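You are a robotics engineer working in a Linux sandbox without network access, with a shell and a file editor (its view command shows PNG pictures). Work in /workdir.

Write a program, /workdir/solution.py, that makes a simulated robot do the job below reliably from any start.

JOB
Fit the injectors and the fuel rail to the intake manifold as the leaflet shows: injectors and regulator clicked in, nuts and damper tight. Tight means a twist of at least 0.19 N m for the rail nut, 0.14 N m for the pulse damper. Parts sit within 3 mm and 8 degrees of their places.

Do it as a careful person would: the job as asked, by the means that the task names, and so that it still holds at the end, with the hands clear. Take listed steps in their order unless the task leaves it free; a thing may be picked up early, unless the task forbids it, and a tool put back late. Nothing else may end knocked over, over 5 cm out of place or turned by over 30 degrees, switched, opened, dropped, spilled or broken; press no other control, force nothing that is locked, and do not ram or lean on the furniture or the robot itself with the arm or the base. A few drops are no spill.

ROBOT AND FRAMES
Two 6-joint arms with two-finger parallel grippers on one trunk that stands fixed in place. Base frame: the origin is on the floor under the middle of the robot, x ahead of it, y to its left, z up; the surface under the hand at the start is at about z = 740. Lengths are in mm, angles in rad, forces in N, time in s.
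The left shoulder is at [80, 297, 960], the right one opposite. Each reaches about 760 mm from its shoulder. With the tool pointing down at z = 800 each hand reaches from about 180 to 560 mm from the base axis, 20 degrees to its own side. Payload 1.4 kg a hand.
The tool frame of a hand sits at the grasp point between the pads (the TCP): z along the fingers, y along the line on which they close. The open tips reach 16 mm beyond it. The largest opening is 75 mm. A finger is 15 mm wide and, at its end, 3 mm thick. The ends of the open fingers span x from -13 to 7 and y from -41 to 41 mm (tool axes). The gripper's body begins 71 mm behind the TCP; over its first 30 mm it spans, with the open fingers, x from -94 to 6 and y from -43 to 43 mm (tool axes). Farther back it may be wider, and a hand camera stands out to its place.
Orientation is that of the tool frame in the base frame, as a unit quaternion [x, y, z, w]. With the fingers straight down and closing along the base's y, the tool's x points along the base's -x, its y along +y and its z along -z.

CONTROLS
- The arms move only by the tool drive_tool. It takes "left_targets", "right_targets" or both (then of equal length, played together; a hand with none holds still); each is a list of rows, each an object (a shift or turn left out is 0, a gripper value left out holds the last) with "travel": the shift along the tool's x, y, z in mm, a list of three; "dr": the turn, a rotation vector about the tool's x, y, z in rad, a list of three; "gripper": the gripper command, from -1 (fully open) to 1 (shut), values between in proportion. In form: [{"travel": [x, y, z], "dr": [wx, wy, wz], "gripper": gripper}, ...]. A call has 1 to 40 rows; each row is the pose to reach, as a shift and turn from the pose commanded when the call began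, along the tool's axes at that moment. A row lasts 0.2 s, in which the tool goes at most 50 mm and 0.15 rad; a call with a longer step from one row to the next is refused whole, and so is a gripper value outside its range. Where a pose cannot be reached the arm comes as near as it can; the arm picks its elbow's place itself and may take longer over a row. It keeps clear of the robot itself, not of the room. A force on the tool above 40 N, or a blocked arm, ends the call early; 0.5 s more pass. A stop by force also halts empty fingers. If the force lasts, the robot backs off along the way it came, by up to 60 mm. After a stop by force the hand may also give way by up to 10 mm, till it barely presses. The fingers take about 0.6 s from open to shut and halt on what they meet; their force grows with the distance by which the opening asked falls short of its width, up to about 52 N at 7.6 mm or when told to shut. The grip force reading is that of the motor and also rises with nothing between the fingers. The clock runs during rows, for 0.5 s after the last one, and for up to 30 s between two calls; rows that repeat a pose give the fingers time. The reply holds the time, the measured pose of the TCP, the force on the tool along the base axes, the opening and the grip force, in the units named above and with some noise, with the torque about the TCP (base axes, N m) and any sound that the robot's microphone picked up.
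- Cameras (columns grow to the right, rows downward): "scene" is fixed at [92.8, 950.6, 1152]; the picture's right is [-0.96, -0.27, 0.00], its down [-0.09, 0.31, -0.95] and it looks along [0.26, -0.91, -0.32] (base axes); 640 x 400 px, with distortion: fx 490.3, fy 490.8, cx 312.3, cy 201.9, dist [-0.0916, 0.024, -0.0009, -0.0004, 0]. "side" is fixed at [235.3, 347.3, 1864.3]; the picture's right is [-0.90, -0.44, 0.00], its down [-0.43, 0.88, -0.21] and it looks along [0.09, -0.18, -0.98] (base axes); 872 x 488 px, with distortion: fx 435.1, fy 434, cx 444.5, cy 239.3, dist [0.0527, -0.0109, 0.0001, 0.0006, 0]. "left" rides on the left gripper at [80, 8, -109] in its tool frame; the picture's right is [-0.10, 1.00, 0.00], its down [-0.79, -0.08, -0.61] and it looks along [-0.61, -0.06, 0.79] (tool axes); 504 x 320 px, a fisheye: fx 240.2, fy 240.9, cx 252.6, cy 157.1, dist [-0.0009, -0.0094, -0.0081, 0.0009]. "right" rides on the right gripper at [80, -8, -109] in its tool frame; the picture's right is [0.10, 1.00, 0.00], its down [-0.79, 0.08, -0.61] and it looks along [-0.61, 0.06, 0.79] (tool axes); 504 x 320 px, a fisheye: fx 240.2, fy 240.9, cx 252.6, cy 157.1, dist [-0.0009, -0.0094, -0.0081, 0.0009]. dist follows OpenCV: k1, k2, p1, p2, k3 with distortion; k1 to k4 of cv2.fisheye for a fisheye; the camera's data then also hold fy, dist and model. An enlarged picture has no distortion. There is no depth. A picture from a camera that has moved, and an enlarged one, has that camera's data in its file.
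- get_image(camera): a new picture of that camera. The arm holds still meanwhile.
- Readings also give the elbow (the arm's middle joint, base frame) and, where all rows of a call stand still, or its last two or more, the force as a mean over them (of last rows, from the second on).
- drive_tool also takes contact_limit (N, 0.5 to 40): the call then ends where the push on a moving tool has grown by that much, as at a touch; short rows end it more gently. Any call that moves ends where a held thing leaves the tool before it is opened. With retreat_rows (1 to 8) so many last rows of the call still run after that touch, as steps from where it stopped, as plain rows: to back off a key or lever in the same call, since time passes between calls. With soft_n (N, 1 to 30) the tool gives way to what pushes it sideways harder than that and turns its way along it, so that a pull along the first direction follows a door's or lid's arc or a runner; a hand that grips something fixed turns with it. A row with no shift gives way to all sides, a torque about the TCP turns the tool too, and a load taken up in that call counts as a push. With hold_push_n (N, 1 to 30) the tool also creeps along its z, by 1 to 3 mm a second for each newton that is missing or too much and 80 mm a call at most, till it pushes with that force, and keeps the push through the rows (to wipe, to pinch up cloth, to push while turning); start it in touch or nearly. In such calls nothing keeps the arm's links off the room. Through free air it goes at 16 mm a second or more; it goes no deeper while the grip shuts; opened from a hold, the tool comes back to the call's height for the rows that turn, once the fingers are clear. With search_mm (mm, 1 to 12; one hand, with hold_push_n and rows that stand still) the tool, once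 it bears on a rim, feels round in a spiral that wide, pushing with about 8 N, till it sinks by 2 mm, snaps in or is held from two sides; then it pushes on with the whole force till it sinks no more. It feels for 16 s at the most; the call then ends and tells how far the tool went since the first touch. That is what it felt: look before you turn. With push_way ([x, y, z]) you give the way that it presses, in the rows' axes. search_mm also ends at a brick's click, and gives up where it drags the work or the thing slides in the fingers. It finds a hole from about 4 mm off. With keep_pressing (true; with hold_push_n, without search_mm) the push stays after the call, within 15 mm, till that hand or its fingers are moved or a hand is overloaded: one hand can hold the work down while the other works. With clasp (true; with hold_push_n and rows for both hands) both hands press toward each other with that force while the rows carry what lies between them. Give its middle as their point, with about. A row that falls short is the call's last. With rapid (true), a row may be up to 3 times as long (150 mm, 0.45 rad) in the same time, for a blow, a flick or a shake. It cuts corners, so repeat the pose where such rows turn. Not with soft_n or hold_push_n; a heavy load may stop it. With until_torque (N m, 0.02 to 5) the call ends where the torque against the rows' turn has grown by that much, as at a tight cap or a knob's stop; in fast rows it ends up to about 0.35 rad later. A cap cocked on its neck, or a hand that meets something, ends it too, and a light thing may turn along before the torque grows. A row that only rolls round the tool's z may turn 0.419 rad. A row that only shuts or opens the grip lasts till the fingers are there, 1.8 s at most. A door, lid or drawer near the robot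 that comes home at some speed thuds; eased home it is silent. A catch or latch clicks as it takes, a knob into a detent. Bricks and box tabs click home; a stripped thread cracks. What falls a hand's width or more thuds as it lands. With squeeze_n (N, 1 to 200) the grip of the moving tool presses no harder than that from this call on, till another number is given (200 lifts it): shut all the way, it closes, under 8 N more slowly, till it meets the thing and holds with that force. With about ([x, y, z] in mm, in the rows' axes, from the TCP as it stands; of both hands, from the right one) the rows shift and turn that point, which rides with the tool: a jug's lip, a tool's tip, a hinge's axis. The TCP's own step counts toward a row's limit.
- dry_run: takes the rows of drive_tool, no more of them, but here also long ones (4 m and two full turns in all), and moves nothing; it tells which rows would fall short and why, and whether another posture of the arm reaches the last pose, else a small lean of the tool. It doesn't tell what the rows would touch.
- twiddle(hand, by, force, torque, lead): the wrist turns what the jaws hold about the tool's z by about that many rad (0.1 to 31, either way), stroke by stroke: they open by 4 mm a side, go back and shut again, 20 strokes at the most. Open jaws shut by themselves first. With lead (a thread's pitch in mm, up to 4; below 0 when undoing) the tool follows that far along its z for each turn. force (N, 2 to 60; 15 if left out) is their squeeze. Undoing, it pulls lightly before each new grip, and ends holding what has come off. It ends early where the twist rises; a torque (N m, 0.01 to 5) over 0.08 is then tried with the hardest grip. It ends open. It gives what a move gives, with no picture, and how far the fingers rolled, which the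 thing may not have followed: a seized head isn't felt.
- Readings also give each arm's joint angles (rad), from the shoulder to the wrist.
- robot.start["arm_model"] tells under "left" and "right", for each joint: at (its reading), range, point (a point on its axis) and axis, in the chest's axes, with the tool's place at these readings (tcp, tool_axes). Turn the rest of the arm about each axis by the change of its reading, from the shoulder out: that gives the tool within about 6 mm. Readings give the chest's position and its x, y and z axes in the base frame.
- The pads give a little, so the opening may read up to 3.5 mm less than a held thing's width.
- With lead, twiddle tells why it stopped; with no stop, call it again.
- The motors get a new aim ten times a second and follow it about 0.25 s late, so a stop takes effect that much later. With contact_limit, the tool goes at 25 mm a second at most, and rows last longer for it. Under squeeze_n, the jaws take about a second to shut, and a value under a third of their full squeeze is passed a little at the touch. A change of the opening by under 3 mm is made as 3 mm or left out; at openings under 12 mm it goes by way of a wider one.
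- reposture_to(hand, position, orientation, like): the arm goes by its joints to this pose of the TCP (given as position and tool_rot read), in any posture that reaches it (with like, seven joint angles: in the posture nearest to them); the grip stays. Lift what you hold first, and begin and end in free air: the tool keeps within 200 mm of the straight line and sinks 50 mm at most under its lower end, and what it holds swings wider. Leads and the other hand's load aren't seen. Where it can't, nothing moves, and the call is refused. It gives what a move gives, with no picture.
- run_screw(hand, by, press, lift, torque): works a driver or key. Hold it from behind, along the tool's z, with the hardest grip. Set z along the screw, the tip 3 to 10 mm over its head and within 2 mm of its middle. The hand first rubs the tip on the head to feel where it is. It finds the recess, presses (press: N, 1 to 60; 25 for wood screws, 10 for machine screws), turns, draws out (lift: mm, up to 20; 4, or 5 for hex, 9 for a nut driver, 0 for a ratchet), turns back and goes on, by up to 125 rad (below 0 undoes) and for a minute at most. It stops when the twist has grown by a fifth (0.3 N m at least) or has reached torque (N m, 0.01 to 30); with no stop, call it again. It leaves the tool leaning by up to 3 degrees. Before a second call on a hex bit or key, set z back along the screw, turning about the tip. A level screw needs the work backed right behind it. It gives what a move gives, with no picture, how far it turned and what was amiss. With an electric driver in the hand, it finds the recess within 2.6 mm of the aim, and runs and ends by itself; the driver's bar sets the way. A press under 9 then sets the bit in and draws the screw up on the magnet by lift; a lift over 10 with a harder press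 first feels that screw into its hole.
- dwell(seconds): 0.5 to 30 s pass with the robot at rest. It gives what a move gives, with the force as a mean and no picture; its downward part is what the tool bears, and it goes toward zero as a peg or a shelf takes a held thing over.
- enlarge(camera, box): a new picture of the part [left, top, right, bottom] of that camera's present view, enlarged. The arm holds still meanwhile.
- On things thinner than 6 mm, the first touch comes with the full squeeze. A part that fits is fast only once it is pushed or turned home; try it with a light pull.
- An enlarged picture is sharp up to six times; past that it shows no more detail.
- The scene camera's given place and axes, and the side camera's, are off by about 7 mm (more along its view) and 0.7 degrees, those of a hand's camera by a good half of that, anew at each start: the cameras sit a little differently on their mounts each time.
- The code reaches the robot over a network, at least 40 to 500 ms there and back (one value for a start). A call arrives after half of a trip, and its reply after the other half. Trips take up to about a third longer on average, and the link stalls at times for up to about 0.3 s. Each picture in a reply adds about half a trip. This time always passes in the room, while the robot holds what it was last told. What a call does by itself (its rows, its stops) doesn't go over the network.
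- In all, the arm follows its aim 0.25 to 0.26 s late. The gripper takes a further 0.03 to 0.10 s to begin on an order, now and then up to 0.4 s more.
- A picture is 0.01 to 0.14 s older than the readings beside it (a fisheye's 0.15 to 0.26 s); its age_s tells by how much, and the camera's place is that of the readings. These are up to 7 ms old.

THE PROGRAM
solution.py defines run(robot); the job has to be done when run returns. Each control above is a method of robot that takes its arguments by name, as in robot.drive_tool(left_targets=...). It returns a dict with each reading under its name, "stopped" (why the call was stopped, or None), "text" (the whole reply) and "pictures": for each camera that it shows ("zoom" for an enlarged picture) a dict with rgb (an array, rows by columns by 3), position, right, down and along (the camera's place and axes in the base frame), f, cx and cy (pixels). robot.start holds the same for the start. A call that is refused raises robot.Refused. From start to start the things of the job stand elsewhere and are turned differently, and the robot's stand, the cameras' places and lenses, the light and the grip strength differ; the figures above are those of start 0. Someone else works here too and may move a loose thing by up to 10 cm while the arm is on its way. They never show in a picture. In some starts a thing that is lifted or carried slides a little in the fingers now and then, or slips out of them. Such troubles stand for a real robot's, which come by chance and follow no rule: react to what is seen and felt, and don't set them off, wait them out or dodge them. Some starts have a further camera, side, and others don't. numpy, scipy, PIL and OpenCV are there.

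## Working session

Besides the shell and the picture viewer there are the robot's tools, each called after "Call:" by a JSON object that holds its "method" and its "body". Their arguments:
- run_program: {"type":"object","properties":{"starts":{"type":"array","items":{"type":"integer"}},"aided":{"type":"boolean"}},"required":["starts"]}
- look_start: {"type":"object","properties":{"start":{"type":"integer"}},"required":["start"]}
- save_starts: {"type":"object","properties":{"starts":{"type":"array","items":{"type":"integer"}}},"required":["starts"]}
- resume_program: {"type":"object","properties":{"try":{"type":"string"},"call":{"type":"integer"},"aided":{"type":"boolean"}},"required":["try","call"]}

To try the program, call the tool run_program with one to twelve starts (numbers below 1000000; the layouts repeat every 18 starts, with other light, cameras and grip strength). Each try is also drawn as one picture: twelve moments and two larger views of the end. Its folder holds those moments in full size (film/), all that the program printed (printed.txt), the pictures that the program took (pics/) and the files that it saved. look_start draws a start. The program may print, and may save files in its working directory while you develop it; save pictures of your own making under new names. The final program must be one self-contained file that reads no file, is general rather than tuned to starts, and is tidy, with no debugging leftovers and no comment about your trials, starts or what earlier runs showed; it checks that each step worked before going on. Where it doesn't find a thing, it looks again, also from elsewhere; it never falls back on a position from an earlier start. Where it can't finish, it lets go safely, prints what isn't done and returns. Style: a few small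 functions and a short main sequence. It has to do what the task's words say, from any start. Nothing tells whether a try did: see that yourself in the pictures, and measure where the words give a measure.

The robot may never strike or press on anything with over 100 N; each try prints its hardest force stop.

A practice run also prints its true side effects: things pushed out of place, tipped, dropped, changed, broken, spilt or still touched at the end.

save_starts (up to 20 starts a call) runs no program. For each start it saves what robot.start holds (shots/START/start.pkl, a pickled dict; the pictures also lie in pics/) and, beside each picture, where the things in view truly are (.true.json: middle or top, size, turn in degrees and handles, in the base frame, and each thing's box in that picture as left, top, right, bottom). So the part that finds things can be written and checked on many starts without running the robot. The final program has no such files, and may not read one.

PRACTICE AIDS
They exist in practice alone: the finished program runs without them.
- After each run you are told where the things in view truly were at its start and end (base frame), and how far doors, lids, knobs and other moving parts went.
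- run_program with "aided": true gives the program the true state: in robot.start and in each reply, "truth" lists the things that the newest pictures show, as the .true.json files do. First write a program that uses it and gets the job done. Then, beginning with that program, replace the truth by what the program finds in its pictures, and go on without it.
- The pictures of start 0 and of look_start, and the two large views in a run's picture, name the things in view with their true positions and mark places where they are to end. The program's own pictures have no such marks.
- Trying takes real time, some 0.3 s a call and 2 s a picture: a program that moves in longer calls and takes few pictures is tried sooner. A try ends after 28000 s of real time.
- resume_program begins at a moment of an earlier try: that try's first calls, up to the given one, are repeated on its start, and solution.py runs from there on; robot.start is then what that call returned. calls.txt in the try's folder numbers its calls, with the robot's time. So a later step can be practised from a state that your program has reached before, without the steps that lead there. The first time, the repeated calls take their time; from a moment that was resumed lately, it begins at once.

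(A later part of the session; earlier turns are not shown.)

```bash
cd /workdir && ls && wc -l src/*.py && cat build.sh res2.sh dev/one.py dev/full.py && ls runs | tail -20
```

```text
__pycache__
base.py
build.sh
dev
kin.py
mont.py
pics
res.sh
res2.sh
runs
shots
solution.py
src
start0
t.py
   251 src/a_geometry.py
   161 src/b_models.py
   138 src/c_view.py
   216 src/d_arm.py
   166 src/e_routes.py
   159 src/f_sight.py
   193 src/g_find.py
   259 src/h_survey.py
   220 src/i_plan.py
   226 src/j_handle.py
    74 src/k_screw.py
   172 src/l_job.py
   103 src/m_main.py
  2338 total
#!/bin/bash
cd /workdir
if [ -n "$1" ]; then cat src/*.py dev/tail_common.py "$@" > solution.py; else cat src/*.py > solution.py; fi
python3 -m py_compile solution.py && wc -l solution.py
#!/bin/bash
# res2.sh tail state1 state2 ...   (several states, told apart by the robot's time)
cd /workdir; tail=$1; shift
python3 - "$@" > /tmp/blob.py <<'P'
import base64,sys,glob,os
print('BLOBS={')
for g in sys.argv[1:]:
    f=sorted(glob.glob(g))[-1];n=int(os.path.basename(f)[:4]);run=f.split('/st/')[0]
    t=[float(l.split()[1]) for l in open(run+'/calls.txt') if l.split()[0]==str(n)][0]
    print(f'{t}:{base64.b64encode(open(f,"rb").read())!r},');print(run,n,t,file=sys.stderr)
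print('}')
P
./build.sh /tmp/blob.py dev/trace.py $tail
def body(b):
    try: persist(b,fit_next)
    except Trouble as t: log('GAVE UP',t);print('GAVE UP',t)
    log('LEFT',[s.kind.name for s in steps_left(b)])
def body(b):
    try:
        if 'BLOB' not in globals(): persist(b,get_bearings);persist(b,survey)
        work(b)
    except Trouble as t: log('GAVE UP',t);print('GAVE UP',t)
    clear_hands(b);log('LEFT',[s.kind.name for s in steps_left(b)])
047_start20
048_start38
048_start41
048_start48
048_start49
048_start50
048_start51
049_start55
049_start58
049_start59
049_start67
049_start68
049_start69
049_start70
049_start71
050_start70
051_start70
052_start70
053_start70
054_start70
```

```bash
cd /workdir && cat src/a_geometry.py src/b_models.py
```

```text
"""Fits seals, injectors, spacers, fuel rail, nuts, regulator and damper to the intake manifold.

Lengths are in mm, angles in rad, and poses are 4 x 4 matrices in the base frame.
"""
import contextlib
import functools
import itertools
import re

import cv2
import numpy as np
from scipy import ndimage
from scipy.spatial import ConvexHull
from scipy.spatial.transform import Rotation

# ---------------------------------------------------------------- geometry

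X, Y, Z = np.eye(3)
TIP = 4.0
norm = np.linalg.norm


def unit(v):
    v = np.asarray(v, float)
    return v / np.maximum(norm(v, axis=-1, keepdims=True), 1e-9)


def turn(vector):
    return cv2.Rodrigues(np.asarray(vector, float))[0]


def turns(axis, angles):
    """Turns about one axis, by each of the angles."""
    cross, a = np.cross(np.eye(3), axis), np.asarray(angles)[..., None, None]
    return np.eye(3) + np.sin(a) * cross + (1 - np.cos(a)) * (cross @ cross)


def turn_vector(rot):
    return Rotation.from_matrix(rot[..., :3, :3]).as_rotvec()


def pose(place=(0, 0, 0), rot=np.eye(3)):
    out = np.zeros(np.broadcast_shapes(np.shape(place)[:-1], np.shape(rot)[:-2]) + (4, 4))
    out[..., :3, :3], out[..., :3, 3], out[..., 3, 3] = rot, place, 1
    return out


def upright(place, yaw=0.0):
    return pose(place, turn(Z * yaw))


def inverse(t):
    return np.linalg.inv(t)


def apply(t, points):
    """The points, carried by a pose or by each of many."""
    shift = t[:3, 3] if t.ndim == 2 else t[..., None, :3, 3]
    return np.asarray(points, float) @ np.swapaxes(t[..., :3, :3], -1, -2) + shift


def shifted(t, shift):
    return pose(t[..., :3, 3] + shift, t[..., :3, :3])


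def turned(t, vector, point):
    """The pose t, turned about a point of the frame that it is given in."""
    rot = turn(vector)
    return pose(point + rot @ (t[:3, 3] - point), rot @ t[:3, :3])


def nudged(t, step):
    """The pose t, shifted and turned along its own axes."""
    return t @ pose(step[:3], turn(step[3:]))


def difference(a, b):
    """The shift and turn along a's axes that lead to b."""
    d = inverse(a) @ b
    return np.concatenate([d[..., :3, 3], turn_vector(d)], -1)


def frame(place, z_axis, x_hint):
    z_axis = unit(z_axis)
    x_axis = unit(x_hint - z_axis * (z_axis @ x_hint))
    return pose(place, np.c_[x_axis, np.cross(z_axis, x_axis), z_axis])


def angle(a, b):
    return float(np.arccos(np.clip(unit(a) @ unit(b), -1, 1)))


def wrap(a, period=2 * np.pi):
    return (a + period / 2) % period - period / 2


def yaw_of(t):
    return float(np.arctan2(t[1, 0], t[0, 0]))


def spaced(length, step):
    count = max(1, int(length / step))
    return (np.arange(count) + 0.5) / count


def grid(*axes):
    return np.stack(np.meshgrid(*axes, indexing="ij"), -1).reshape(-1, len(axes))


class Tube:
    """A cylinder or cone along the z of its own frame, with an optional bore."""

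    def __init__(self, z0, z1, r0, r1=None, bore=0.0, at=np.eye(4), colour=None, edges="01s"):
        self.z0, self.z1, self.r0, self.r1 = z0, z1, r0, r0 if r1 is None else r1
        self.bore, self.at, self.back, self.colour, self.edges = bore, at, inverse(at), colour, edges
        r = max(self.r0, self.r1)
        self.corners = apply(at, grid([-r, r], [-r, r], [z0, z1]))
        self.middle, self.reach = self.corners.mean(0), np.hypot((z1 - z0) / 2, r)

    def distance(self, points):
        p = apply(self.back, points)
        r, z = np.hypot(p[..., 0], p[..., 1]), p[..., 2]
        side = r - self.r0 - (self.r1 - self.r0) * np.clip((z - self.z0) / (self.z1 - self.z0), 0, 1)
        if self.bore:
            side = np.maximum(side, self.bore - r)
        end = np.maximum(self.z0 - z, z - self.z1)
        return np.minimum(np.maximum(side, end), 0) + np.hypot(np.maximum(side, 0), np.maximum(end, 0))

    def outline(self, eye, step):
        """Points and tangents of the rims (edges 0 and 1) and of the sides as the eye sees them (s)."""
        points, tangents = [np.zeros((0, 3))], [np.zeros((0, 3))]
        for key, z, outer in (("0", self.z0, self.r0), ("1", self.z1, self.r1)):
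            for r in (outer, self.bore):
                if r and key in self.edges:
                    a = 2 * np.pi * spaced(max(2 * np.pi * round(r), 12 * step), step)
                    points.append(np.c_[r * np.cos(a), r * np.sin(a), np.full(len(a), z)])
                    tangents.append(np.c_[-np.sin(a), np.cos(a), 0 * a])
        e = apply(self.back, eye)
        level = self.r0 + (self.r1 - self.r0) * (e[2] - self.z0) / (self.z1 - self.z0)
        if "s" in self.edges and abs(level) < np.hypot(e[0], e[1]):
            for sign in (-1, 1):
                a = np.arctan2(e[1], e[0]) + sign * np.arccos(level / np.hypot(e[0], e[1]))
                out = np.array([np.cos(a), np.sin(a), 0])
                p, q = out * self.r0 + Z * self.z0, out * self.r1 + Z * self.z1
                s = spaced(round(self.z1 - self.z0), step)[:, None]
                points.append(p + s * (q - p))
                tangents.append(unit(q - p) + 0 * s)
        return apply(self.at, np.vstack(points)), np.vstack(tangents) @ self.at[:3, :3].T


class Box:
    """A box between two corners in its own frame."""

    def __init__(self, low, high, at=np.eye(4), colour=None, edges="xyz"):
        self.half = (np.array(high, float) - low) / 2
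        self.at = at @ pose(low + self.half)
        self.back, self.colour, self.edges = inverse(self.at), colour, edges
        self.corners = apply(self.at, grid(*np.c_[-self.half, self.half]))
        self.middle, self.reach = self.at[:3, 3], norm(self.half)

    def distance(self, points):
        d = np.abs(apply(self.back, points)) - self.half
        return np.minimum(d.max(-1), 0) + norm(np.maximum(d, 0), axis=-1)

    def outline(self, eye, step):
        """Points and tangents of the edges along the named axes."""
        points, tangents = [np.zeros((0, 3))], [np.zeros((0, 3))]
        for k in ["xyz".index(key) for key in self.edges]:
            s = 2 * spaced(round(2 * self.half[k]), step) - 1
            for a, b in itertools.product((-1, 1), repeat=2):
                points.append(np.roll(np.c_[s, a + 0 * s, b + 0 * s], k, axis=1) * self.half)
                tangents.append(np.tile(np.eye(3)[k], (len(s), 1)))
        return apply(self.at, np.vstack(points)), np.vstack(tangents) @ self.at[:3, :3].T


class Hull:
    """The convex solid round some corners; its edges are the given pairs of them."""

    def __init__(self, corners, edges=(), colour=None):
        self.corners, self.edges, self.colour = np.array(corners, float), list(edges), colour
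        self.planes = np.unique(ConvexHull(self.corners).equations.round(6), axis=0)
        self.middle = (self.corners.min(0) + self.corners.max(0)) / 2
        self.reach = norm(self.corners - self.middle, axis=1).max()

    def distance(self, points):
        return (points @ self.planes[:, :3].T + self.planes[:, 3]).max(-1)

    def outline(self, eye, step):
        points, tangents = [np.zeros((0, 3))], [np.zeros((0, 3))]
        for p, q in (self.corners[list(pair)] for pair in self.edges):
            s = spaced(round(norm(q - p)), step)[:, None]
            points.append(p + s * (q - p))
            tangents.append(unit(q - p) + 0 * s)
        return np.vstack(points), np.vstack(tangents)


def hexagon(z0, z1, flats, colour=None):
    """A hexagonal prism with two of its corners on the x axis."""
    corners = [turn(Z * k * np.pi / 3) @ [flats / 3 ** 0.5, 0, z] for z in (z0, z1) for k in range(6)]
    return Hull(corners, [e for k in range(6) for e in ((k, k + 6), (k + 6, (k + 1) % 6 + 6))], colour)


class Shape(list):
    """The solids that a thing is made of. Its tips are the middles of balls in the ends of its thin rods."""

    def __init__(self, *solids):
        super().__init__(solids)
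        self.boxes = np.array([[solid.corners.min(0), solid.corners.max(0)] for solid in solids])
        self.low, self.high = self.boxes[:, 0].min(0), self.boxes[:, 1].max(0)
        self.middle, self.reach = (self.low + self.high) / 2, norm(self.high - self.low) / 2
        self.tips = np.reshape([apply(solid.at, Z * (solid.z1 - TIP)) for solid in solids
                                if isinstance(solid, Tube) and 2 < solid.r1 < 6], (-1, 3))

    def distance(self, points, limit=1e3):
        """How far the points lie outside, up to a limit."""
        out = np.full(len(points), float(limit))
        for solid, (low, high) in zip(self, self.boxes):
            near = np.flatnonzero(((points > low - limit) & (points < high + limit)).all(1))
            if len(near):
                out[near] = np.minimum(out[near], solid.distance(points[near]))
        return out

    def skin(self, step):
        """Points on the surface, about a step apart."""
        points = grid(*[np.linspace(a - 1, b + 1, int((b - a) / step) + 2) for a, b in zip(self.low, self.high)])
        points = points[np.abs(self.distance(points)) < 0.6 * step]
        for _ in range(4):
            away = np.transpose([self.distance(points + e) - self.distance(points - e) for e in np.eye(3) * 0.05])
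            points = points - unit(away) * self.distance(points)[:, None]
        return points

    def hides(self, points, eye):
        """Which of the points the shape hides from the eye; both are given in its frame."""
        out = np.zeros(len(points), bool)
        rays, length = unit(eye - points), norm(eye - points, axis=1)
        for solid in [self] + self:
            along = ((solid.middle - points) * rays).sum(1)
            miss = norm(points + along[:, None] * rays - solid.middle, axis=1)
            live = np.flatnonzero(~out & (miss < solid.reach) & (along > -solid.reach) & (along < length + solid.reach))
            if solid is self:
                if not len(live):
                    break
                continue
            gone = np.maximum(along[live] - solid.reach, 0.8)
            while len(live):
                d = solid.distance(points[live] + gone[:, None] * rays[live])
                out[live[d < -0.15]] = True
                gone = gone + np.maximum(d, 0.7 + 0.03 * np.minimum(gone, 50))
                keep = (d >= -0.15) & (gone < np.minimum(along[live] + solid.reach, length[live]))
                live, gone = live[keep], gone[keep]
        return out


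# ---------------------------------------------------------------- the things, as solids

TABLE = 740.0
TO_X, TO_Y, DOWN = pose(rot=turn(Y * np.pi / 2)), pose(rot=turn(-X * np.pi / 2)), turn(Y * np.pi)
PORTS = np.array([[0, y, 0] for y in (132.0, 44.0, -44.0, -132.0)])
STUDS = np.array([[26, y, 0] for y in (88.0, -88.0)])
SOCKET, NIPPLE = np.array([0, -160.0, 0]), np.array([0, 160.0, 0])
PORT_FLOOR, PORT_TOP, BOSS_TOP, RAIL_SEAT, STUD_TOP, BOARD_TOP = 42.5, 47.0, 97.0, 102.7, 148.0, 26.0
PINCH = np.array([1.0, 0, 10.0])


@functools.lru_cache(maxsize=None)
def fingers(gap):
    tip = [[7, 0, 15.5], [7, 2.75, 15.5], [9.6, 6.7, -16], [7, 0, -16], [-5, 0, 15.5], [-5, 2.75, 15.5],
           [-23.4, 0.2, -8], [-15, 5.7, -16]]
    blade = [[7, 0, -16], [9.6, 6.7, -16], [12.6, 19.7, -52], [7, 2.2, -52], [-23.4, 0.2, -8], [-41.6, 1.6, -28],
             [-50, 8, -52], [-50, 12, -52]]
    root = [[-41, 2, -29], [-41, 7, -30], [-93, 3, -51], [-93, 16, -52], [-93, 3, -63], [-93, 22, -63], [7, 3, -63],
            [10, 23, -63], [7, 3, -52], [10, 20, -52]]
    pieces = (tip, [(0, 1), (1, 2), (0, 4), (4, 6)]), (blade, [(1, 2), (4, 5)]), (root, [])
    return Shape(*[Hull((corners + Y * (gap / 2 + 0.2)) * [1, side, 1], edges)
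                   for corners, edges in pieces for side in (1, -1)], Box([-95, -44, -88], [12, 44, -63], edges=""))


HAND_BODY = Shape(Tube(-195, -88, 29, at=pose([-43, 0, 0])), Box([-126, -29, -205], [-70, 29, -150]),
                  Box([-20, -9, -124], [80, 9, -116]), Box([75, -19, -133], [101, 19, -107]))
STAND = Shape(Box([-70, -432, 700], [170, 432, 865]), Tube(865, 1900, 45))
# From the manifold: the walls and the next workplace, and the corners of parts of the table between them.
ROOM = [Shape(Box(low, high)) for low, high in (
    ([-700, -700, -100], [700, -590, 900]), ([550, -700, -100], [700, 1200, 900]),
    ([-110, 525, 0], [120, 700, 65]), ([-200, 700, 0], [400, 1200, 350]))]
WORKPLACE, INNER_TABLE = ([-197, -560], [440, 530]), ([-185, -540], [250, 510])


class Kind:
    """What is known of a kind of thing.

    It is gripped across its spine's z at one of the stations (height, width), from one of so many sides.
    Twins are the turns that leave it as it is; rests are the poses in which it lies on a level.
    """

    def __init__(self, name, *solids, stations=(), sides=1, spine=np.eye(4), twins=(np.eye(4),), rests=(np.eye(4),),
                 squeeze=200):
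        self.name, self.shape, self.squeeze = name, Shape(*solids), squeeze
        self.stations, self.sides, self.spine = stations, sides, spine
        self.twins, self.rests = np.array(twins), rests
        self.colour = next((solid.colour for solid in solids if solid.colour), None)
        self.unpainted = [Shape(solid) for solid in solids if not solid.colour]

    def paint(self):
        """Some points within the parts that have the kind's colour."""
        painted = Shape(*[solid for solid in self.shape if solid.colour])
        points = np.random.default_rng(0).uniform(painted.low, painted.high, (4000, 3))
        return points[painted.distance(points) < 0][:50]

    def skin(self):
        return self.shape.skin(np.clip(self.shape.reach / 7, 4, 12))


def spun(count):
    return pose(rot=turns(Z, np.arange(count) * 2 * np.pi / count))


def either_way_up(height):
    return np.concatenate([spun(24), spun(24) @ pose(Z * height, DOWN)])


def lying(height, slope=0.0, roll=0.0):
    """The pose of a thing whose z points along x and rises by the slope."""
    return pose(Z * height, turn(Y * (np.pi / 2 - slope)) @ turn(Z * roll))


MANIFOLD = Kind(
    "manifold",
    Box([-40, -196, 0], [148, 196, 5], edges="xy"), Box([-39.5, -60.4, 5], [-23.7, 60.4, 5.3], edges="xy"),
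    Box([-21, -169, 5], [21, 169, 37], edges=""), Tube(-182, 150, 30, at=pose([112, 0, 37.6]) @ TO_Y, edges=""),
    *[Tube(37, PORT_TOP, 16.5, bore=11.5, at=pose(p), edges="1") for p in PORTS],
    *[Tube(0, 95, 15, at=frame(p + Z * 21, [100, -0.12 * p[1], 15], Z), edges="") for p in PORTS],
    *[Tube(45, BOSS_TOP, 12.5, 10.5, at=pose(p), edges="1s") for p in STUDS],
    *[Tube(BOSS_TOP, STUD_TOP - 1, 3.9, at=pose(p), edges="s") for p in STUDS],
    *[Tube(STUD_TOP - 1, STUD_TOP, 3.9, 2.9, at=pose(p), edges="1") for p in STUDS],
    *[Tube(5, 9.5, 5.5, at=pose([x, y, 0]), edges="1") for x in (-29, 137) for y in (-185, 185)])
SEAL_BOARD = Kind(
    "seal board", Box([-105, -65, 0], [105, 65, BOARD_TOP], colour="wood"),
    *[Tube(20, BOARD_TOP, 5.5, at=pose([x, y, 0]), edges="1") for x in (-10, 62) for y in (-32, 32)])
FITTINGS_BOARD = Kind(
    "fittings board", Box([-105, -75, 0], [105, 75, BOARD_TOP], colour="wood"),
    Tube(20, BOARD_TOP, 5.5, at=pose([70, 43, 0]), edges="1"))
RAIL_REST = Kind("rail rest", Box([-24, -110, 0], [24, 110, 8], colour="wood"),
                 *[Box([-20, y - 18, 8], [20, y + 18, 28], colour="wood") for y in (-88, 88)], twins=spun(2))
LEAFLET = Kind("leaflet", Box([0, -215, 0], [2, 215, 305], at=pose(rot=turn(Y * 0.45)), colour="white", edges="yz"))
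DRIVER = Kind("nut driver", Tube(0, 30, 8, edges=""), Tube(30, 106, 14, colour="yellow", edges="1s"), twins=spun(24))
SEAL = Kind(
    "seal", Tube(0.8, 12.2, 11, bore=5.1, colour="orange"), Tube(0, 13, 10.2, bore=5.9, colour="orange", edges="01"),
    stations=[(13, 22), (10, 22)], twins=either_way_up(13), rests=[np.eye(4), lying(11)], squeeze=6)
SPACER = Kind(
    "spacer", Tube(0, 34, 9.3, bore=5.1, colour="black"),
    stations=[(27, 18.6), (19, 18.6)], twins=either_way_up(34), rests=[np.eye(4), lying(9.3)])
NUT = Kind(
    "nut", Tube(0, 1.2, 8.5, colour="gold", edges="1"), hexagon(1.2, 10, 13, "gold"), Tube(9, 10, 4.15, edges="1"),
    stations=[(10.5, 13)], twins=spun(6), rests=[np.eye(4), lying(8.3, -0.22, np.pi / 6)])
DAMPER = Kind(
    "damper", Tube(0, 10, 10.5, edges=""), Tube(10, 11.7, 14.3, 15.7, edges=""), Tube(11.7, 23.3, 15.7),
    Tube(23.3, 25, 15.7, 14.3, edges=""), Tube(25, 28.3, 7.7, colour="dark", edges="0s"), Tube(28.3, 30, 7.7, 6.5, edges="1s"),
    stations=[(20, 31.4)], twins=spun(24), rests=[np.eye(4), lying(15.7)])
INJECTOR = Kind(
    "injector", Tube(0, 1.2, 3.3, 4.4, edges="0"), Tube(1.2, 19.7, 4.4, edges="s"), Tube(19.7, 34.2, 8.1, edges="0s"),
    Tube(34.2, 62.8, 10, colour="green"), Tube(62.8, 72.3, 5.2, edges="s"), Tube(72.3, 75.8, 5.5),
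    Tube(75.8, 80, 5.2, 3.5, edges="1s"),
    Box([-5.6, -7.6, 0], [5.6, 7.6, 26.5], at=pose(Z * 43.3, turn(-Y * 1.14)), colour="green"),
    stations=[(27, 16.2), (40, 20), (56, 20), (74, 11)], sides=16,
    rests=[lying(10, 0, side * 1.47) for side in (1, -1)])
REGULATOR = Kind(
    "regulator", Tube(0, 1, 3.9, 4.9, edges="0"), Tube(1, 10.2, 4.9, colour="gold", edges="s"),
    Tube(10.2, 12.75, 12.8, 15.2, edges="01s"), Tube(12.75, 21.1, 15.2, colour="gold", edges="s"),
    Tube(21.1, 25, 17.5, colour="gold"), Tube(25, 40.5, 14.2, colour="gold", edges="1s"),
    Tube(40.5, 43, 14.2, 11.4, edges="1s"), Tube(10, 32.5, 2.4, at=pose(Z * 36.4) @ TO_X, colour="gold", edges="1s"),
    stations=[(23, 35), (35, 28.4)], sides=16,
    rests=[lying(23, -0.23, roll) for roll in np.linspace(1.2, 2 * np.pi - 1.2, 9)] + [pose(Z * 43, DOWN)])
RAIL = Kind(
    "rail", Box([-9.7, -180, 15.8], [9.7, 180, 32.6], colour="red", edges="z"),
    Box([-8.5, -180, 14.6], [8.5, 180, 33.8], colour="red", edges="x"),
    *[Tube(-180, 180, 1.2, at=pose(p) @ TO_Y, colour="red", edges="s") for p in grid([-8.5, 8.5], [0], [15.8, 32.6])],
    *[Box(p + [-16.3, -13, 28.5], p + [13.2, 13, 33.8], colour="red") for p in STUDS],
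    *[Tube(28.5, 33.8, 4.7, at=pose(p), edges="1") for p in STUDS],
    *[Tube(0, 14.6, 9.6, at=pose(p), colour="red", edges="0s") for p in PORTS],
    Tube(33.8, 45, 9.8, bore=5.5, at=pose(SOCKET), edges="1s"),
    Tube(33.8, 37.1, 9, at=pose(NIPPLE), edges="1s"), Tube(37.1, 47, 4.7, at=pose(NIPPLE), edges=""),
    stations=[(y, 20) for y in (0, -18, 18)], sides=4, spine=pose(Z * 24) @ TO_Y,
    rests=[pose(Z * 14), np.eye(4), pose(Z * 10, turn(-Y * np.pi / 2))])


class Thing:
    """A thing in the room. While an arm holds it, hold is its pose in that tool's frame.

    Sunk is how far it must rise to be out of its seat, and caught tells that it is on its thread.
    """

    def __init__(self, kind, at):
        self.kind, self.shape, self.rest = kind, kind.shape, at
        self.arm, self.hold, self.seat = None, None, None
        self.sunk, self.caught, self.fitted = 0.0, False, False

    @property
    def at(self):
        return self.arm.at @ self.hold if self.arm else self.rest

    @property
    def middle(self):
        return apply(self.at, self.shape.middle)

    def put(self, at):
        """Takes note that the thing is seen at a pose."""
        if self.arm:
            self.arm.at = at @ inverse(self.hold)
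        else:
            self.rest = at
```

```bash
cd /workdir && cat src/c_view.py src/d_arm.py
```

```text
# ---------------------------------------------------------------- pictures

# An edge of a strongly coloured part shows that colour on one side: these weigh red, green and blue for it.
PAINTS = {"orange": [0.85, -0.3, -0.55], "green": [-0.85, 1.4, -0.55], "red": [1.0, -0.9, -0.1]}


class View:
    """A picture with its lens and the camera's pose (x right, y down, z along the view)."""

    def __init__(self, picture):
        self.rgb = np.ascontiguousarray(picture["rgb"])
        self.model = picture.get("model", "pinhole")
        self.dist = np.asarray(picture.get("dist", np.zeros(5)), float)
        self.focal = np.array([picture["f"], picture.get("fy", picture["f"])], float)
        self.centre = np.array([picture["cx"], picture["cy"]], float)
        self.size = np.array(self.rgb.shape[1::-1])
        self.given = frame(picture["position"], picture["along"], np.asarray(picture["right"], float))
        self.at = self.given
        self.smooth = cv2.GaussianBlur(np.log(self.rgb.astype(np.float32) + 12), (0, 0), 0.8)

    def pixels(self, local):
        """Where points given in the camera's frame show."""
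        k, flat, z = self.dist, local[..., :2], local[..., 2:]
        r = np.maximum(norm(flat, axis=-1, keepdims=True), 1e-9)
        if self.model == "fisheye":
            a = np.minimum(np.arctan2(r, z), 1.45)
            return flat / r * a * np.polyval([k[3], k[2], k[1], k[0], 1], a * a) * self.focal + self.centre
        flat = flat / np.maximum(z, 0.2 * r)
        r2 = np.minimum((flat ** 2).sum(-1, keepdims=True), 2.0)
        skew = 2 * flat * (flat @ k[[3, 2]])[..., None] + r2 * k[[3, 2]]
        return (flat * (1 + k[0] * r2 + k[1] * r2 ** 2) + skew) * self.focal + self.centre

    def project(self, points):
        return self.pixels(apply(inverse(self.at), points))

    def rays(self, pixels):
        flat = (np.asarray(pixels, float).reshape(-1, 1, 2) - self.centre) / self.focal
        if self.model == "fisheye":
            flat = cv2.fisheye.undistortPoints(flat, np.eye(3), self.dist)
        else:
            flat = cv2.undistortPoints(flat, np.eye(3), self.dist)
        return unit(np.c_[flat[:, 0], np.ones(len(flat))]) @ self.at[:3, :3].T

    def on_level(self, pixels, z):
        rays = self.rays(pixels)
        return self.at[:3, 3] + rays * ((z - self.at[2, 3]) / np.minimum(rays[:, 2:], -1e-3))

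    def inside(self, pixels, margin=0):
        ok = ((pixels >= margin) & (pixels <= self.size - 1 - margin)).all(-1)
        if self.model == "fisheye":
            ok &= norm(pixels - self.centre, axis=-1) < 0.485 * self.size[0] - margin
        return ok


def sample(image, pixels):
    p = pixels.astype(np.float32)
    return cv2.remap(image, p[..., 0], p[..., 1], cv2.INTER_LINEAR, borderMode=cv2.BORDER_REPLICATE)


class Outline:
    """The edges of a shape that a view shows, as points. The shape's pose is given in the camera's frame."""

    def __init__(self, view, shape, local, screens=(), step=None):
        self.view, self.shape, self.eye = view, shape, inverse(local)[:3, 3]
        parts = [solid.outline(self.eye, step or np.clip(shape.reach / 40, 0.7, 2.5)) for solid in shape]
        points, tangents = (np.vstack([part[i] for part in parts]) for i in (0, 1))
        index = np.flatnonzero(view.inside(view.pixels(apply(local, points)), 3))
        for screen, at in [(shape, local), *screens]:
            if len(index):
                back = inverse(at)
                index = index[~screen.hides(apply(back @ local, points[index]), back[:3, 3])]
        self.points, self.tangents = points[index], tangents[index]
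        self.paint = np.repeat([PAINTS.get(solid.colour, 0 * X) for solid in shape], [len(part[0]) for part in parts], 0)[index]
        self.scale = view.focal[0] / norm(self.points - self.eye, axis=1)
        self.place(local)

    def holds_for(self, local):
        return angle(inverse(local)[:3, 3] - self.shape.middle, self.eye - self.shape.middle) < 0.03

    def place(self, local):
        self.origin = self.view.pixels(apply(local, self.points))
        self.along = unit(self.view.pixels(apply(local, self.points + 0.1 * self.tangents)) - self.origin)
        self.normal = self.along[:, ::-1] * [1, -1]

    def moved(self, local):
        return ((self.view.pixels(apply(local, self.points)) - self.origin) * self.normal).sum(-1)

    def search(self, span):
        """For each point, the picture's edges within a span: their offsets and strengths, and how sharply to aim."""
        if not len(self.points):
            return np.zeros((0, 4)), np.zeros((0, 4)), np.zeros(0)
        span = np.clip(span * np.median(self.scale), 3, 60)
        steps = np.arange(-int(span) - 2, int(span) + 3)
        line = self.origin[:, None] + steps[None, :, None] * self.normal[:, None]
        profile = sum(sample(self.view.smooth, line + k * self.along[:, None]) for k in (-1.5, 0, 1.5)) / 3
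        slope = norm(profile[:, 2:] - profile[:, :-2], axis=-1) * self.view.inside(line[:, 1:-1], 1)
        before, here, after = slope[:, :-2], slope[:, 1:-1], slope[:, 2:]
        tinge = ndimage.maximum_filter1d(((profile - self.view.arm.grey) * self.paint[:, None]).sum(-1), 7)[:, 2:-2]
        painted = np.where(self.paint.any(1)[:, None], np.clip(tinge / 0.2 - 0.5, 0.05, 1), 1)
        peaks = np.where((here > before) & (here >= after), here * painted, 0)
        exact = steps[2:-2] + 0.5 * (before - after) / np.minimum(before - 2 * here + after, -1e-6)
        best = np.argsort(-peaks, axis=1)[:, :4]
        peaks = np.take_along_axis(peaks, best, 1)
        strength = peaks ** 2 / (peaks ** 2 + 0.15 ** 2) * np.sqrt(peaks / (peaks[:, :1] + 1e-6))
        return np.take_along_axis(exact, best, 1) * (peaks > 0), strength, np.full(len(peaks), max(span / 5.5, 0.75))


def fit(place, spread, spans, start=None):
    """Adjusts numbers, which are zero give or take their spread, till shapes lie on the pictures' edges.

    place(numbers) lists (view, shape, its pose in the camera's frame, what may hide it). Edges are sought
    within each of the spans in turn. Returns the numbers, their covariance and the outlines, each with
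    the sureness of its points.
    """
    spread, eye = np.asarray(spread, float), np.eye(len(spread))
    x, outlines = np.zeros(len(spread)) if start is None else start / spread, itertools.repeat(None)
    for span in spans:
        items = place(x * spread)
        outlines = [old if old and old.holds_for(item[2]) else Outline(*item) for old, item in zip(outlines, items)]
        for outline, item in zip(outlines, items):
            outline.place(item[2])
        offset, strength, sharp = (np.concatenate(column) for column in zip(*[o.search(span) for o in outlines]))
        varied = np.array([[item[2] for item in place((x + e) * spread)] for e in eye * 1e-3])
        slope = np.hstack([outline.moved(varied[:, i]) for i, outline in enumerate(outlines)]).T * 1e3
        play, move = 0.2 * np.concatenate([outline.scale for outline in outlines]), np.zeros(len(x))
        for width in np.geomspace(2.6, 1, 10)[:, None] * sharp:
            gap = offset - (slope @ move)[:, None]
            share = strength * np.exp(-0.5 * (gap / width[:, None]) ** 2)
            sure = share.sum(1) / (share.sum(1) + 0.15)
            weight = 0.5 * sure / (width ** 2 + play ** 2)
            stiffness = slope.T @ (slope * weight[:, None]) + eye
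            move += np.linalg.solve(stiffness, slope.T @ (weight * (share * gap).sum(1) / (share.sum(1) + 1e-9)) - x - move)
        x = x + move
    for outline, part in zip(outlines, np.split(sure, np.cumsum([len(outline.points) for outline in outlines]))):
        outline.sure = part
    return x * spread, np.linalg.inv(stiffness) * np.outer(spread, spread), outlines


# ---------------------------------------------------------------- arms

LINKS, BEND, TCP = np.array([264.0, 252.2, 73.7]), 0.2404, np.array([43.0, 0, 167.0])
LOW = np.array([-2.5, -1.536, 0.035, -1.536, -1.536, -2.059])
HIGH = np.array([2.5, 2.059, 3.054, 1.536, 1.536, 2.059])
# An arm's lasting errors (its shoulder's pose, its joints' zeros, its hand's pose), and those that change as it moves.
ERRORS = np.r_[[12] * 3, [0.02] * 3, [0.015] * 3, [0.06] * 3, [1.5] * 3, [0.007] * 3]
WANDER = np.r_[[1.3] * 3, [0.005] * 3]
STIFFNESS, FLEX = np.array([300e3, 370e3, 370e3, 11e3, 11e3, 11e3]), 0.22


class Trouble(Exception):
    """A step has not worked out. The weight is how much of the patience for that step it takes."""

    def __init__(self, what, weight=1):
        super().__init__(what)
        self.weight = weight


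class Lost(Trouble):
    """A thing has to be laid down, if it is held, and looked for anew."""

    def __init__(self, thing, why="is not where it was"):
        super().__init__(f"the {thing.kind.name} {why}")
        self.thing = thing


def chain(q):
    """The joints' places and the tool's pose, from the shoulder's axis, at the joint angles q."""
    yaw, slopes = turns(Z, q[..., 0]), np.cumsum(q[..., 1:4], -1) - [0, BEND, 0]
    steps = np.stack([np.sin(slopes), 0 * slopes, np.cos(slopes)], -1) * LINKS[:, None]
    points = (np.cumsum(steps, -2) + 20 * X) @ np.swapaxes(yaw, -1, -2)
    rot = yaw @ turns(Y, slopes[..., 2]) @ turns(X, q[..., 4]) @ turns(Z, q[..., 5])
    return points, pose(points[..., 2, :] + rot @ TCP, rot)


def joint_angles(tool):
    """The angles that bring the tool there; the arm is straight where that is too far."""
    wrist = tool[..., :3, 3] - tool[..., :3, :3] @ TCP
    yaw = np.arctan2(wrist[..., 1], wrist[..., 0])
    rot = turns(Z, -yaw) @ tool[..., :3, :3]
    slope = wrap(np.arctan2(rot[..., 0, 2], rot[..., 2, 2]) - 2.3) + 2.3
    out = np.hypot(wrist[..., 0], wrist[..., 1]) - 20 - LINKS[2] * np.sin(slope)
    up = wrist[..., 2] - LINKS[2] * np.cos(slope)
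    elbow = np.arccos(np.clip((out ** 2 + up ** 2 - LINKS[0] ** 2 - LINKS[1] ** 2) / (2 * LINKS[0] * LINKS[1]), -1, 1))
    shoulder = np.arctan2(out, up) - np.arctan2(LINKS[1] * np.sin(elbow), LINKS[0] + LINKS[1] * np.cos(elbow))
    return np.stack([yaw, shoulder, elbow + BEND, slope - shoulder - elbow - BEND,
                     np.arcsin(np.clip(-rot[..., 1, 2], -1, 1)), np.arctan2(rot[..., 1, 0], rot[..., 1, 1])], -1)


class Arm:
    """An arm with its camera. It learns how its true pose differs from the readings."""

    def __init__(self, robot, side, things):
        self.robot, self.side, self.things, self.sign = robot, side, things, 1 if side == "left" else -1
        self.shoulder = pose([60, 300 * self.sign, 960])
        self.unlearn()
        self.other, self.load, self.grey, self.mishaps = None, None, np.zeros(3), []
        self.shut, self.sounds = False, []
        self.note(robot.start)
        self.whole = View(robot.start["pictures"][side])
        self.mount = self.given_mount = inverse(self.read) @ self.whole.given

    def unlearn(self):
        self.error, self.doubt, self.wander = np.zeros(len(ERRORS)), np.diag(ERRORS ** 2), np.zeros(6)

    def note(self, reply):
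        self.reply, self.gap = reply, reply[self.side + "_finger_gap"]
        self.force, self.moment = (np.array(reply[self.side + key]) for key in ("_force", "_moment"))
        self.set_read(pose(reply[self.side + "_position"], Rotation.from_quat(reply[self.side + "_tool_rot"]).as_matrix()))
        self.sounds += [(sound, self.at[:3, 3]) for line in re.findall("heard:.*", reply["text"])
                        for sound in re.findall("snap|pop", line)]
        return reply

    def set_read(self, read):
        self.read, self.q = read, joint_angles(inverse(self.shoulder) @ read)
        self.at = self.tool(self.q)

    def base(self):
        return nudged(self.shoulder, self.error[:6])

    def tool(self, q, error=None):
        """The tool's true pose where the joints read q."""
        e = self.error if error is None else error
        return nudged(nudged(self.shoulder, e[:6]) @ chain(q + e[6:12])[1], e[12:] + self.wander)

    def angles(self, tools):
        """What the joints read where the tool truly has these poses."""
        hand = nudged(np.eye(4), self.error[12:] + self.wander)
        return joint_angles(inverse(self.base()) @ tools @ inverse(hand)) - self.error[6:12]

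    def leeway(self, q):
        """How far the joints are from their stops, and the arm from being straight, where its errors grow."""
        straight = (q[..., 2] - BEND - 0.15 - 5 * max(0, abs(self.error[9]) - 0.045)) / 2
        return np.minimum(np.minimum(np.minimum(q - LOW, HIGH - q).min(-1), straight), 1.3 - np.abs(q[..., 4]))

    def shyness(self, tools):
        """A cost for poses near those where the arm has had a mishap."""
        return sum(8 * np.exp(-(((tools - mishap) / [0.4, 0.4, 0.4, 50]) ** 2).sum((-1, -2))) for mishap in self.mishaps)

    def slope(self):
        """How the camera's pose changes with each error."""
        here = self.at @ self.mount
        return np.array([difference(here, self.tool(self.q, self.error + e) @ self.mount) / e.sum()
                         for e in np.diag(ERRORS * 1e-3)]).T

    def root(self):
        """The camera's pose is off by this matrix times standard numbers."""
        slope = self.slope()
        return 1.5 * np.linalg.cholesky(slope @ self.doubt @ slope.T + np.diag(WANDER ** 2))

    def learn(self, camera, doubt):
        """Takes in a measured pose of the camera. What the lasting errors leave open, or is a surprise, holds only nearby."""
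        before, noise, self.wander = self.error, doubt + np.diag(WANDER ** 2), np.zeros(6)
        for _ in range(3):
            self.at = self.tool(self.q)
            slope = self.slope()
            miss, expected = difference(self.at @ self.mount, camera) + slope @ (self.error - before), slope @ self.doubt @ slope.T
            surprise = max(1, miss @ np.linalg.solve(expected + noise, miss) / 20)
            gain = self.doubt @ slope.T @ np.linalg.inv(expected + noise * surprise ** 2)
            self.error = before + gain @ miss
        self.doubt = self.doubt - gain @ slope @ self.doubt + np.diag((0.005 * ERRORS) ** 2)
        for _ in range(2):
            self.wander = self.wander + difference(self.tool(self.q), camera @ inverse(self.mount))
        self.at = self.tool(self.q)

    def forget(self, q):
        """Lets the error that holds only nearby fade for a move to the angles q."""
        self.wander = self.wander * np.exp(-(norm(q - self.q) / 0.7) ** 2)
        self.at = self.tool(self.q)

    def drive(self, path, **options):
        """Plays the joint angles of a path as rows; tells whether the call was stopped."""
        steps = difference(self.read, self.shoulder @ chain(np.asarray(path))[1])
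        rows = [dict(travel=step[:3].tolist(), dr=step[3:].tolist()) for step in steps]
        try:
            return self.note(self.robot.drive_tool(**{self.side + "_targets": rows}, **options))["stopped"]
        except self.robot.Refused as refusal:
            raise Trouble(f"a move of the {self.side} arm was refused: {refusal}") from None

    def follow(self, path, pace=1.0):
        """Goes through a dense path of joint angles in free air."""
        reads = self.shoulder @ chain(path)[1]
        steps = difference(reads[:-1], reads[1:])
        rows = np.r_[0, np.cumsum(np.maximum(norm(steps[:, :3], axis=1) / 38, norm(steps[:, 3:], axis=1) / 0.115))] / pace
        marks = np.linspace(0, max(rows[-1] - 0.2, 0), int(rows[-1]) + 2)[1:]
        marks = np.r_[marks, rows[-1]] if rows[-1] > 0.4 else rows[-1:]
        path = np.transpose([np.interp(marks, rows, column) for column in path.T])
        for chunk in np.array_split(path, len(path) // 20 + 1):
            before = norm(self.force)
            if self.drive(chunk) or norm(self.force) > max(before, 24):
                raise Trouble(f"the {self.side} arm was stopped on its way")
            if "out of reach" in self.reply["text"] and norm(self.at[:3, 3] - self.tool(chunk[-1])[:3, 3]) > 15:
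                raise Trouble(f"the {self.side} arm falls short")

    def line(self, target):
        step = difference(self.at, target)
        return self.angles(np.array([nudged(self.at, step * s) for s in np.linspace(0, 1, 12)]))

    def slide(self, target, pace=1.0, within=None):
        """Goes straight to a pose, then corrects till it is within so many mm, or gives way if it touches something."""
        self.follow(self.line(target), pace)
        if within:
            self.settle(target, within)

    def settle(self, target, within):
        for _ in range(4):
            miss = difference(self.at, target)
            if norm(self.force) > 12:
                return self.follow(self.line(shifted(self.at, unit(self.force) * 2)))
            if norm(miss[:3]) < within and norm(miss[3:]) < within / 60:
                return
            self.follow(self.line(target))

    def push(self, force, seconds=1.0):
        """Creeps straight down, or up for a force under zero, by about a mm a second for each newton that is missing."""
        rows, way = [{}] * int(np.clip(seconds * 5, 2, 40)), -np.sign(force) * self.at[2, :3]
        self.note(self.robot.drive_tool(**{self.side + "_targets": rows}, hold_push_n=abs(force), push_way=way.tolist()))

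    def press(self, point, force):
        """Presses straight down at a point for a moment.

        Each soft joint is aimed as far beyond its place as it gives way under that force.
        """
        local = apply(inverse(self.at), point)
        levers = np.array([apply(self.tool(self.q + e), local)[2] - point[2] for e in np.eye(6) * 1e-4]) * 1e4
        beyond = self.angles(shifted(self.at, -Z * FLEX * force)) - self.q - force * levers / STIFFNESS
        self.drive(self.q + np.outer(np.interp(range(1, 18), [0, 8, 12, 17], [0, 1, 1, 0]), beyond))

    def clicked(self):
        """Whether the last that was heard is the snap of a part going in."""
        return bool(self.sounds) and self.sounds[-1][0] == "snap"

    def jaws(self, gap, squeeze=200):
        rows, self.shut = [dict(gripper=float(np.clip(1 - gap / 37.5, -1, 1)))], not gap
        self.note(self.robot.drive_tool(**{self.side + "_targets": rows}, squeeze_n=squeeze))

    def rest(self, seconds=0.5):
        self.note(self.robot.dwell(seconds=seconds))

    def picture(self, point=None, size=None):
        """The camera's whole picture, or the enlarged part that is size mm wide at a point."""
        if point is None:
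            view = self.whole = View(self.robot.get_image(camera=self.side)["pictures"][self.side])
        else:
            local = apply(inverse(self.at @ self.mount), point)
            half = np.clip(self.whole.focal[0] * size / 2 / norm(local), 42, 150)
            middle = np.clip(self.whole.pixels(local), half, self.whole.size - half)
            box = np.r_[middle - half, middle + half].round().astype(int).tolist()
            view = View(self.robot.enlarge(camera=self.side, box=box)["pictures"]["zoom"])
        self.set_read(view.given @ inverse(self.given_mount))
        view.at, view.arm = self.at @ self.mount, self
        view.hand = [(fingers(round(self.gap)), inverse(self.mount))]
        return view
```

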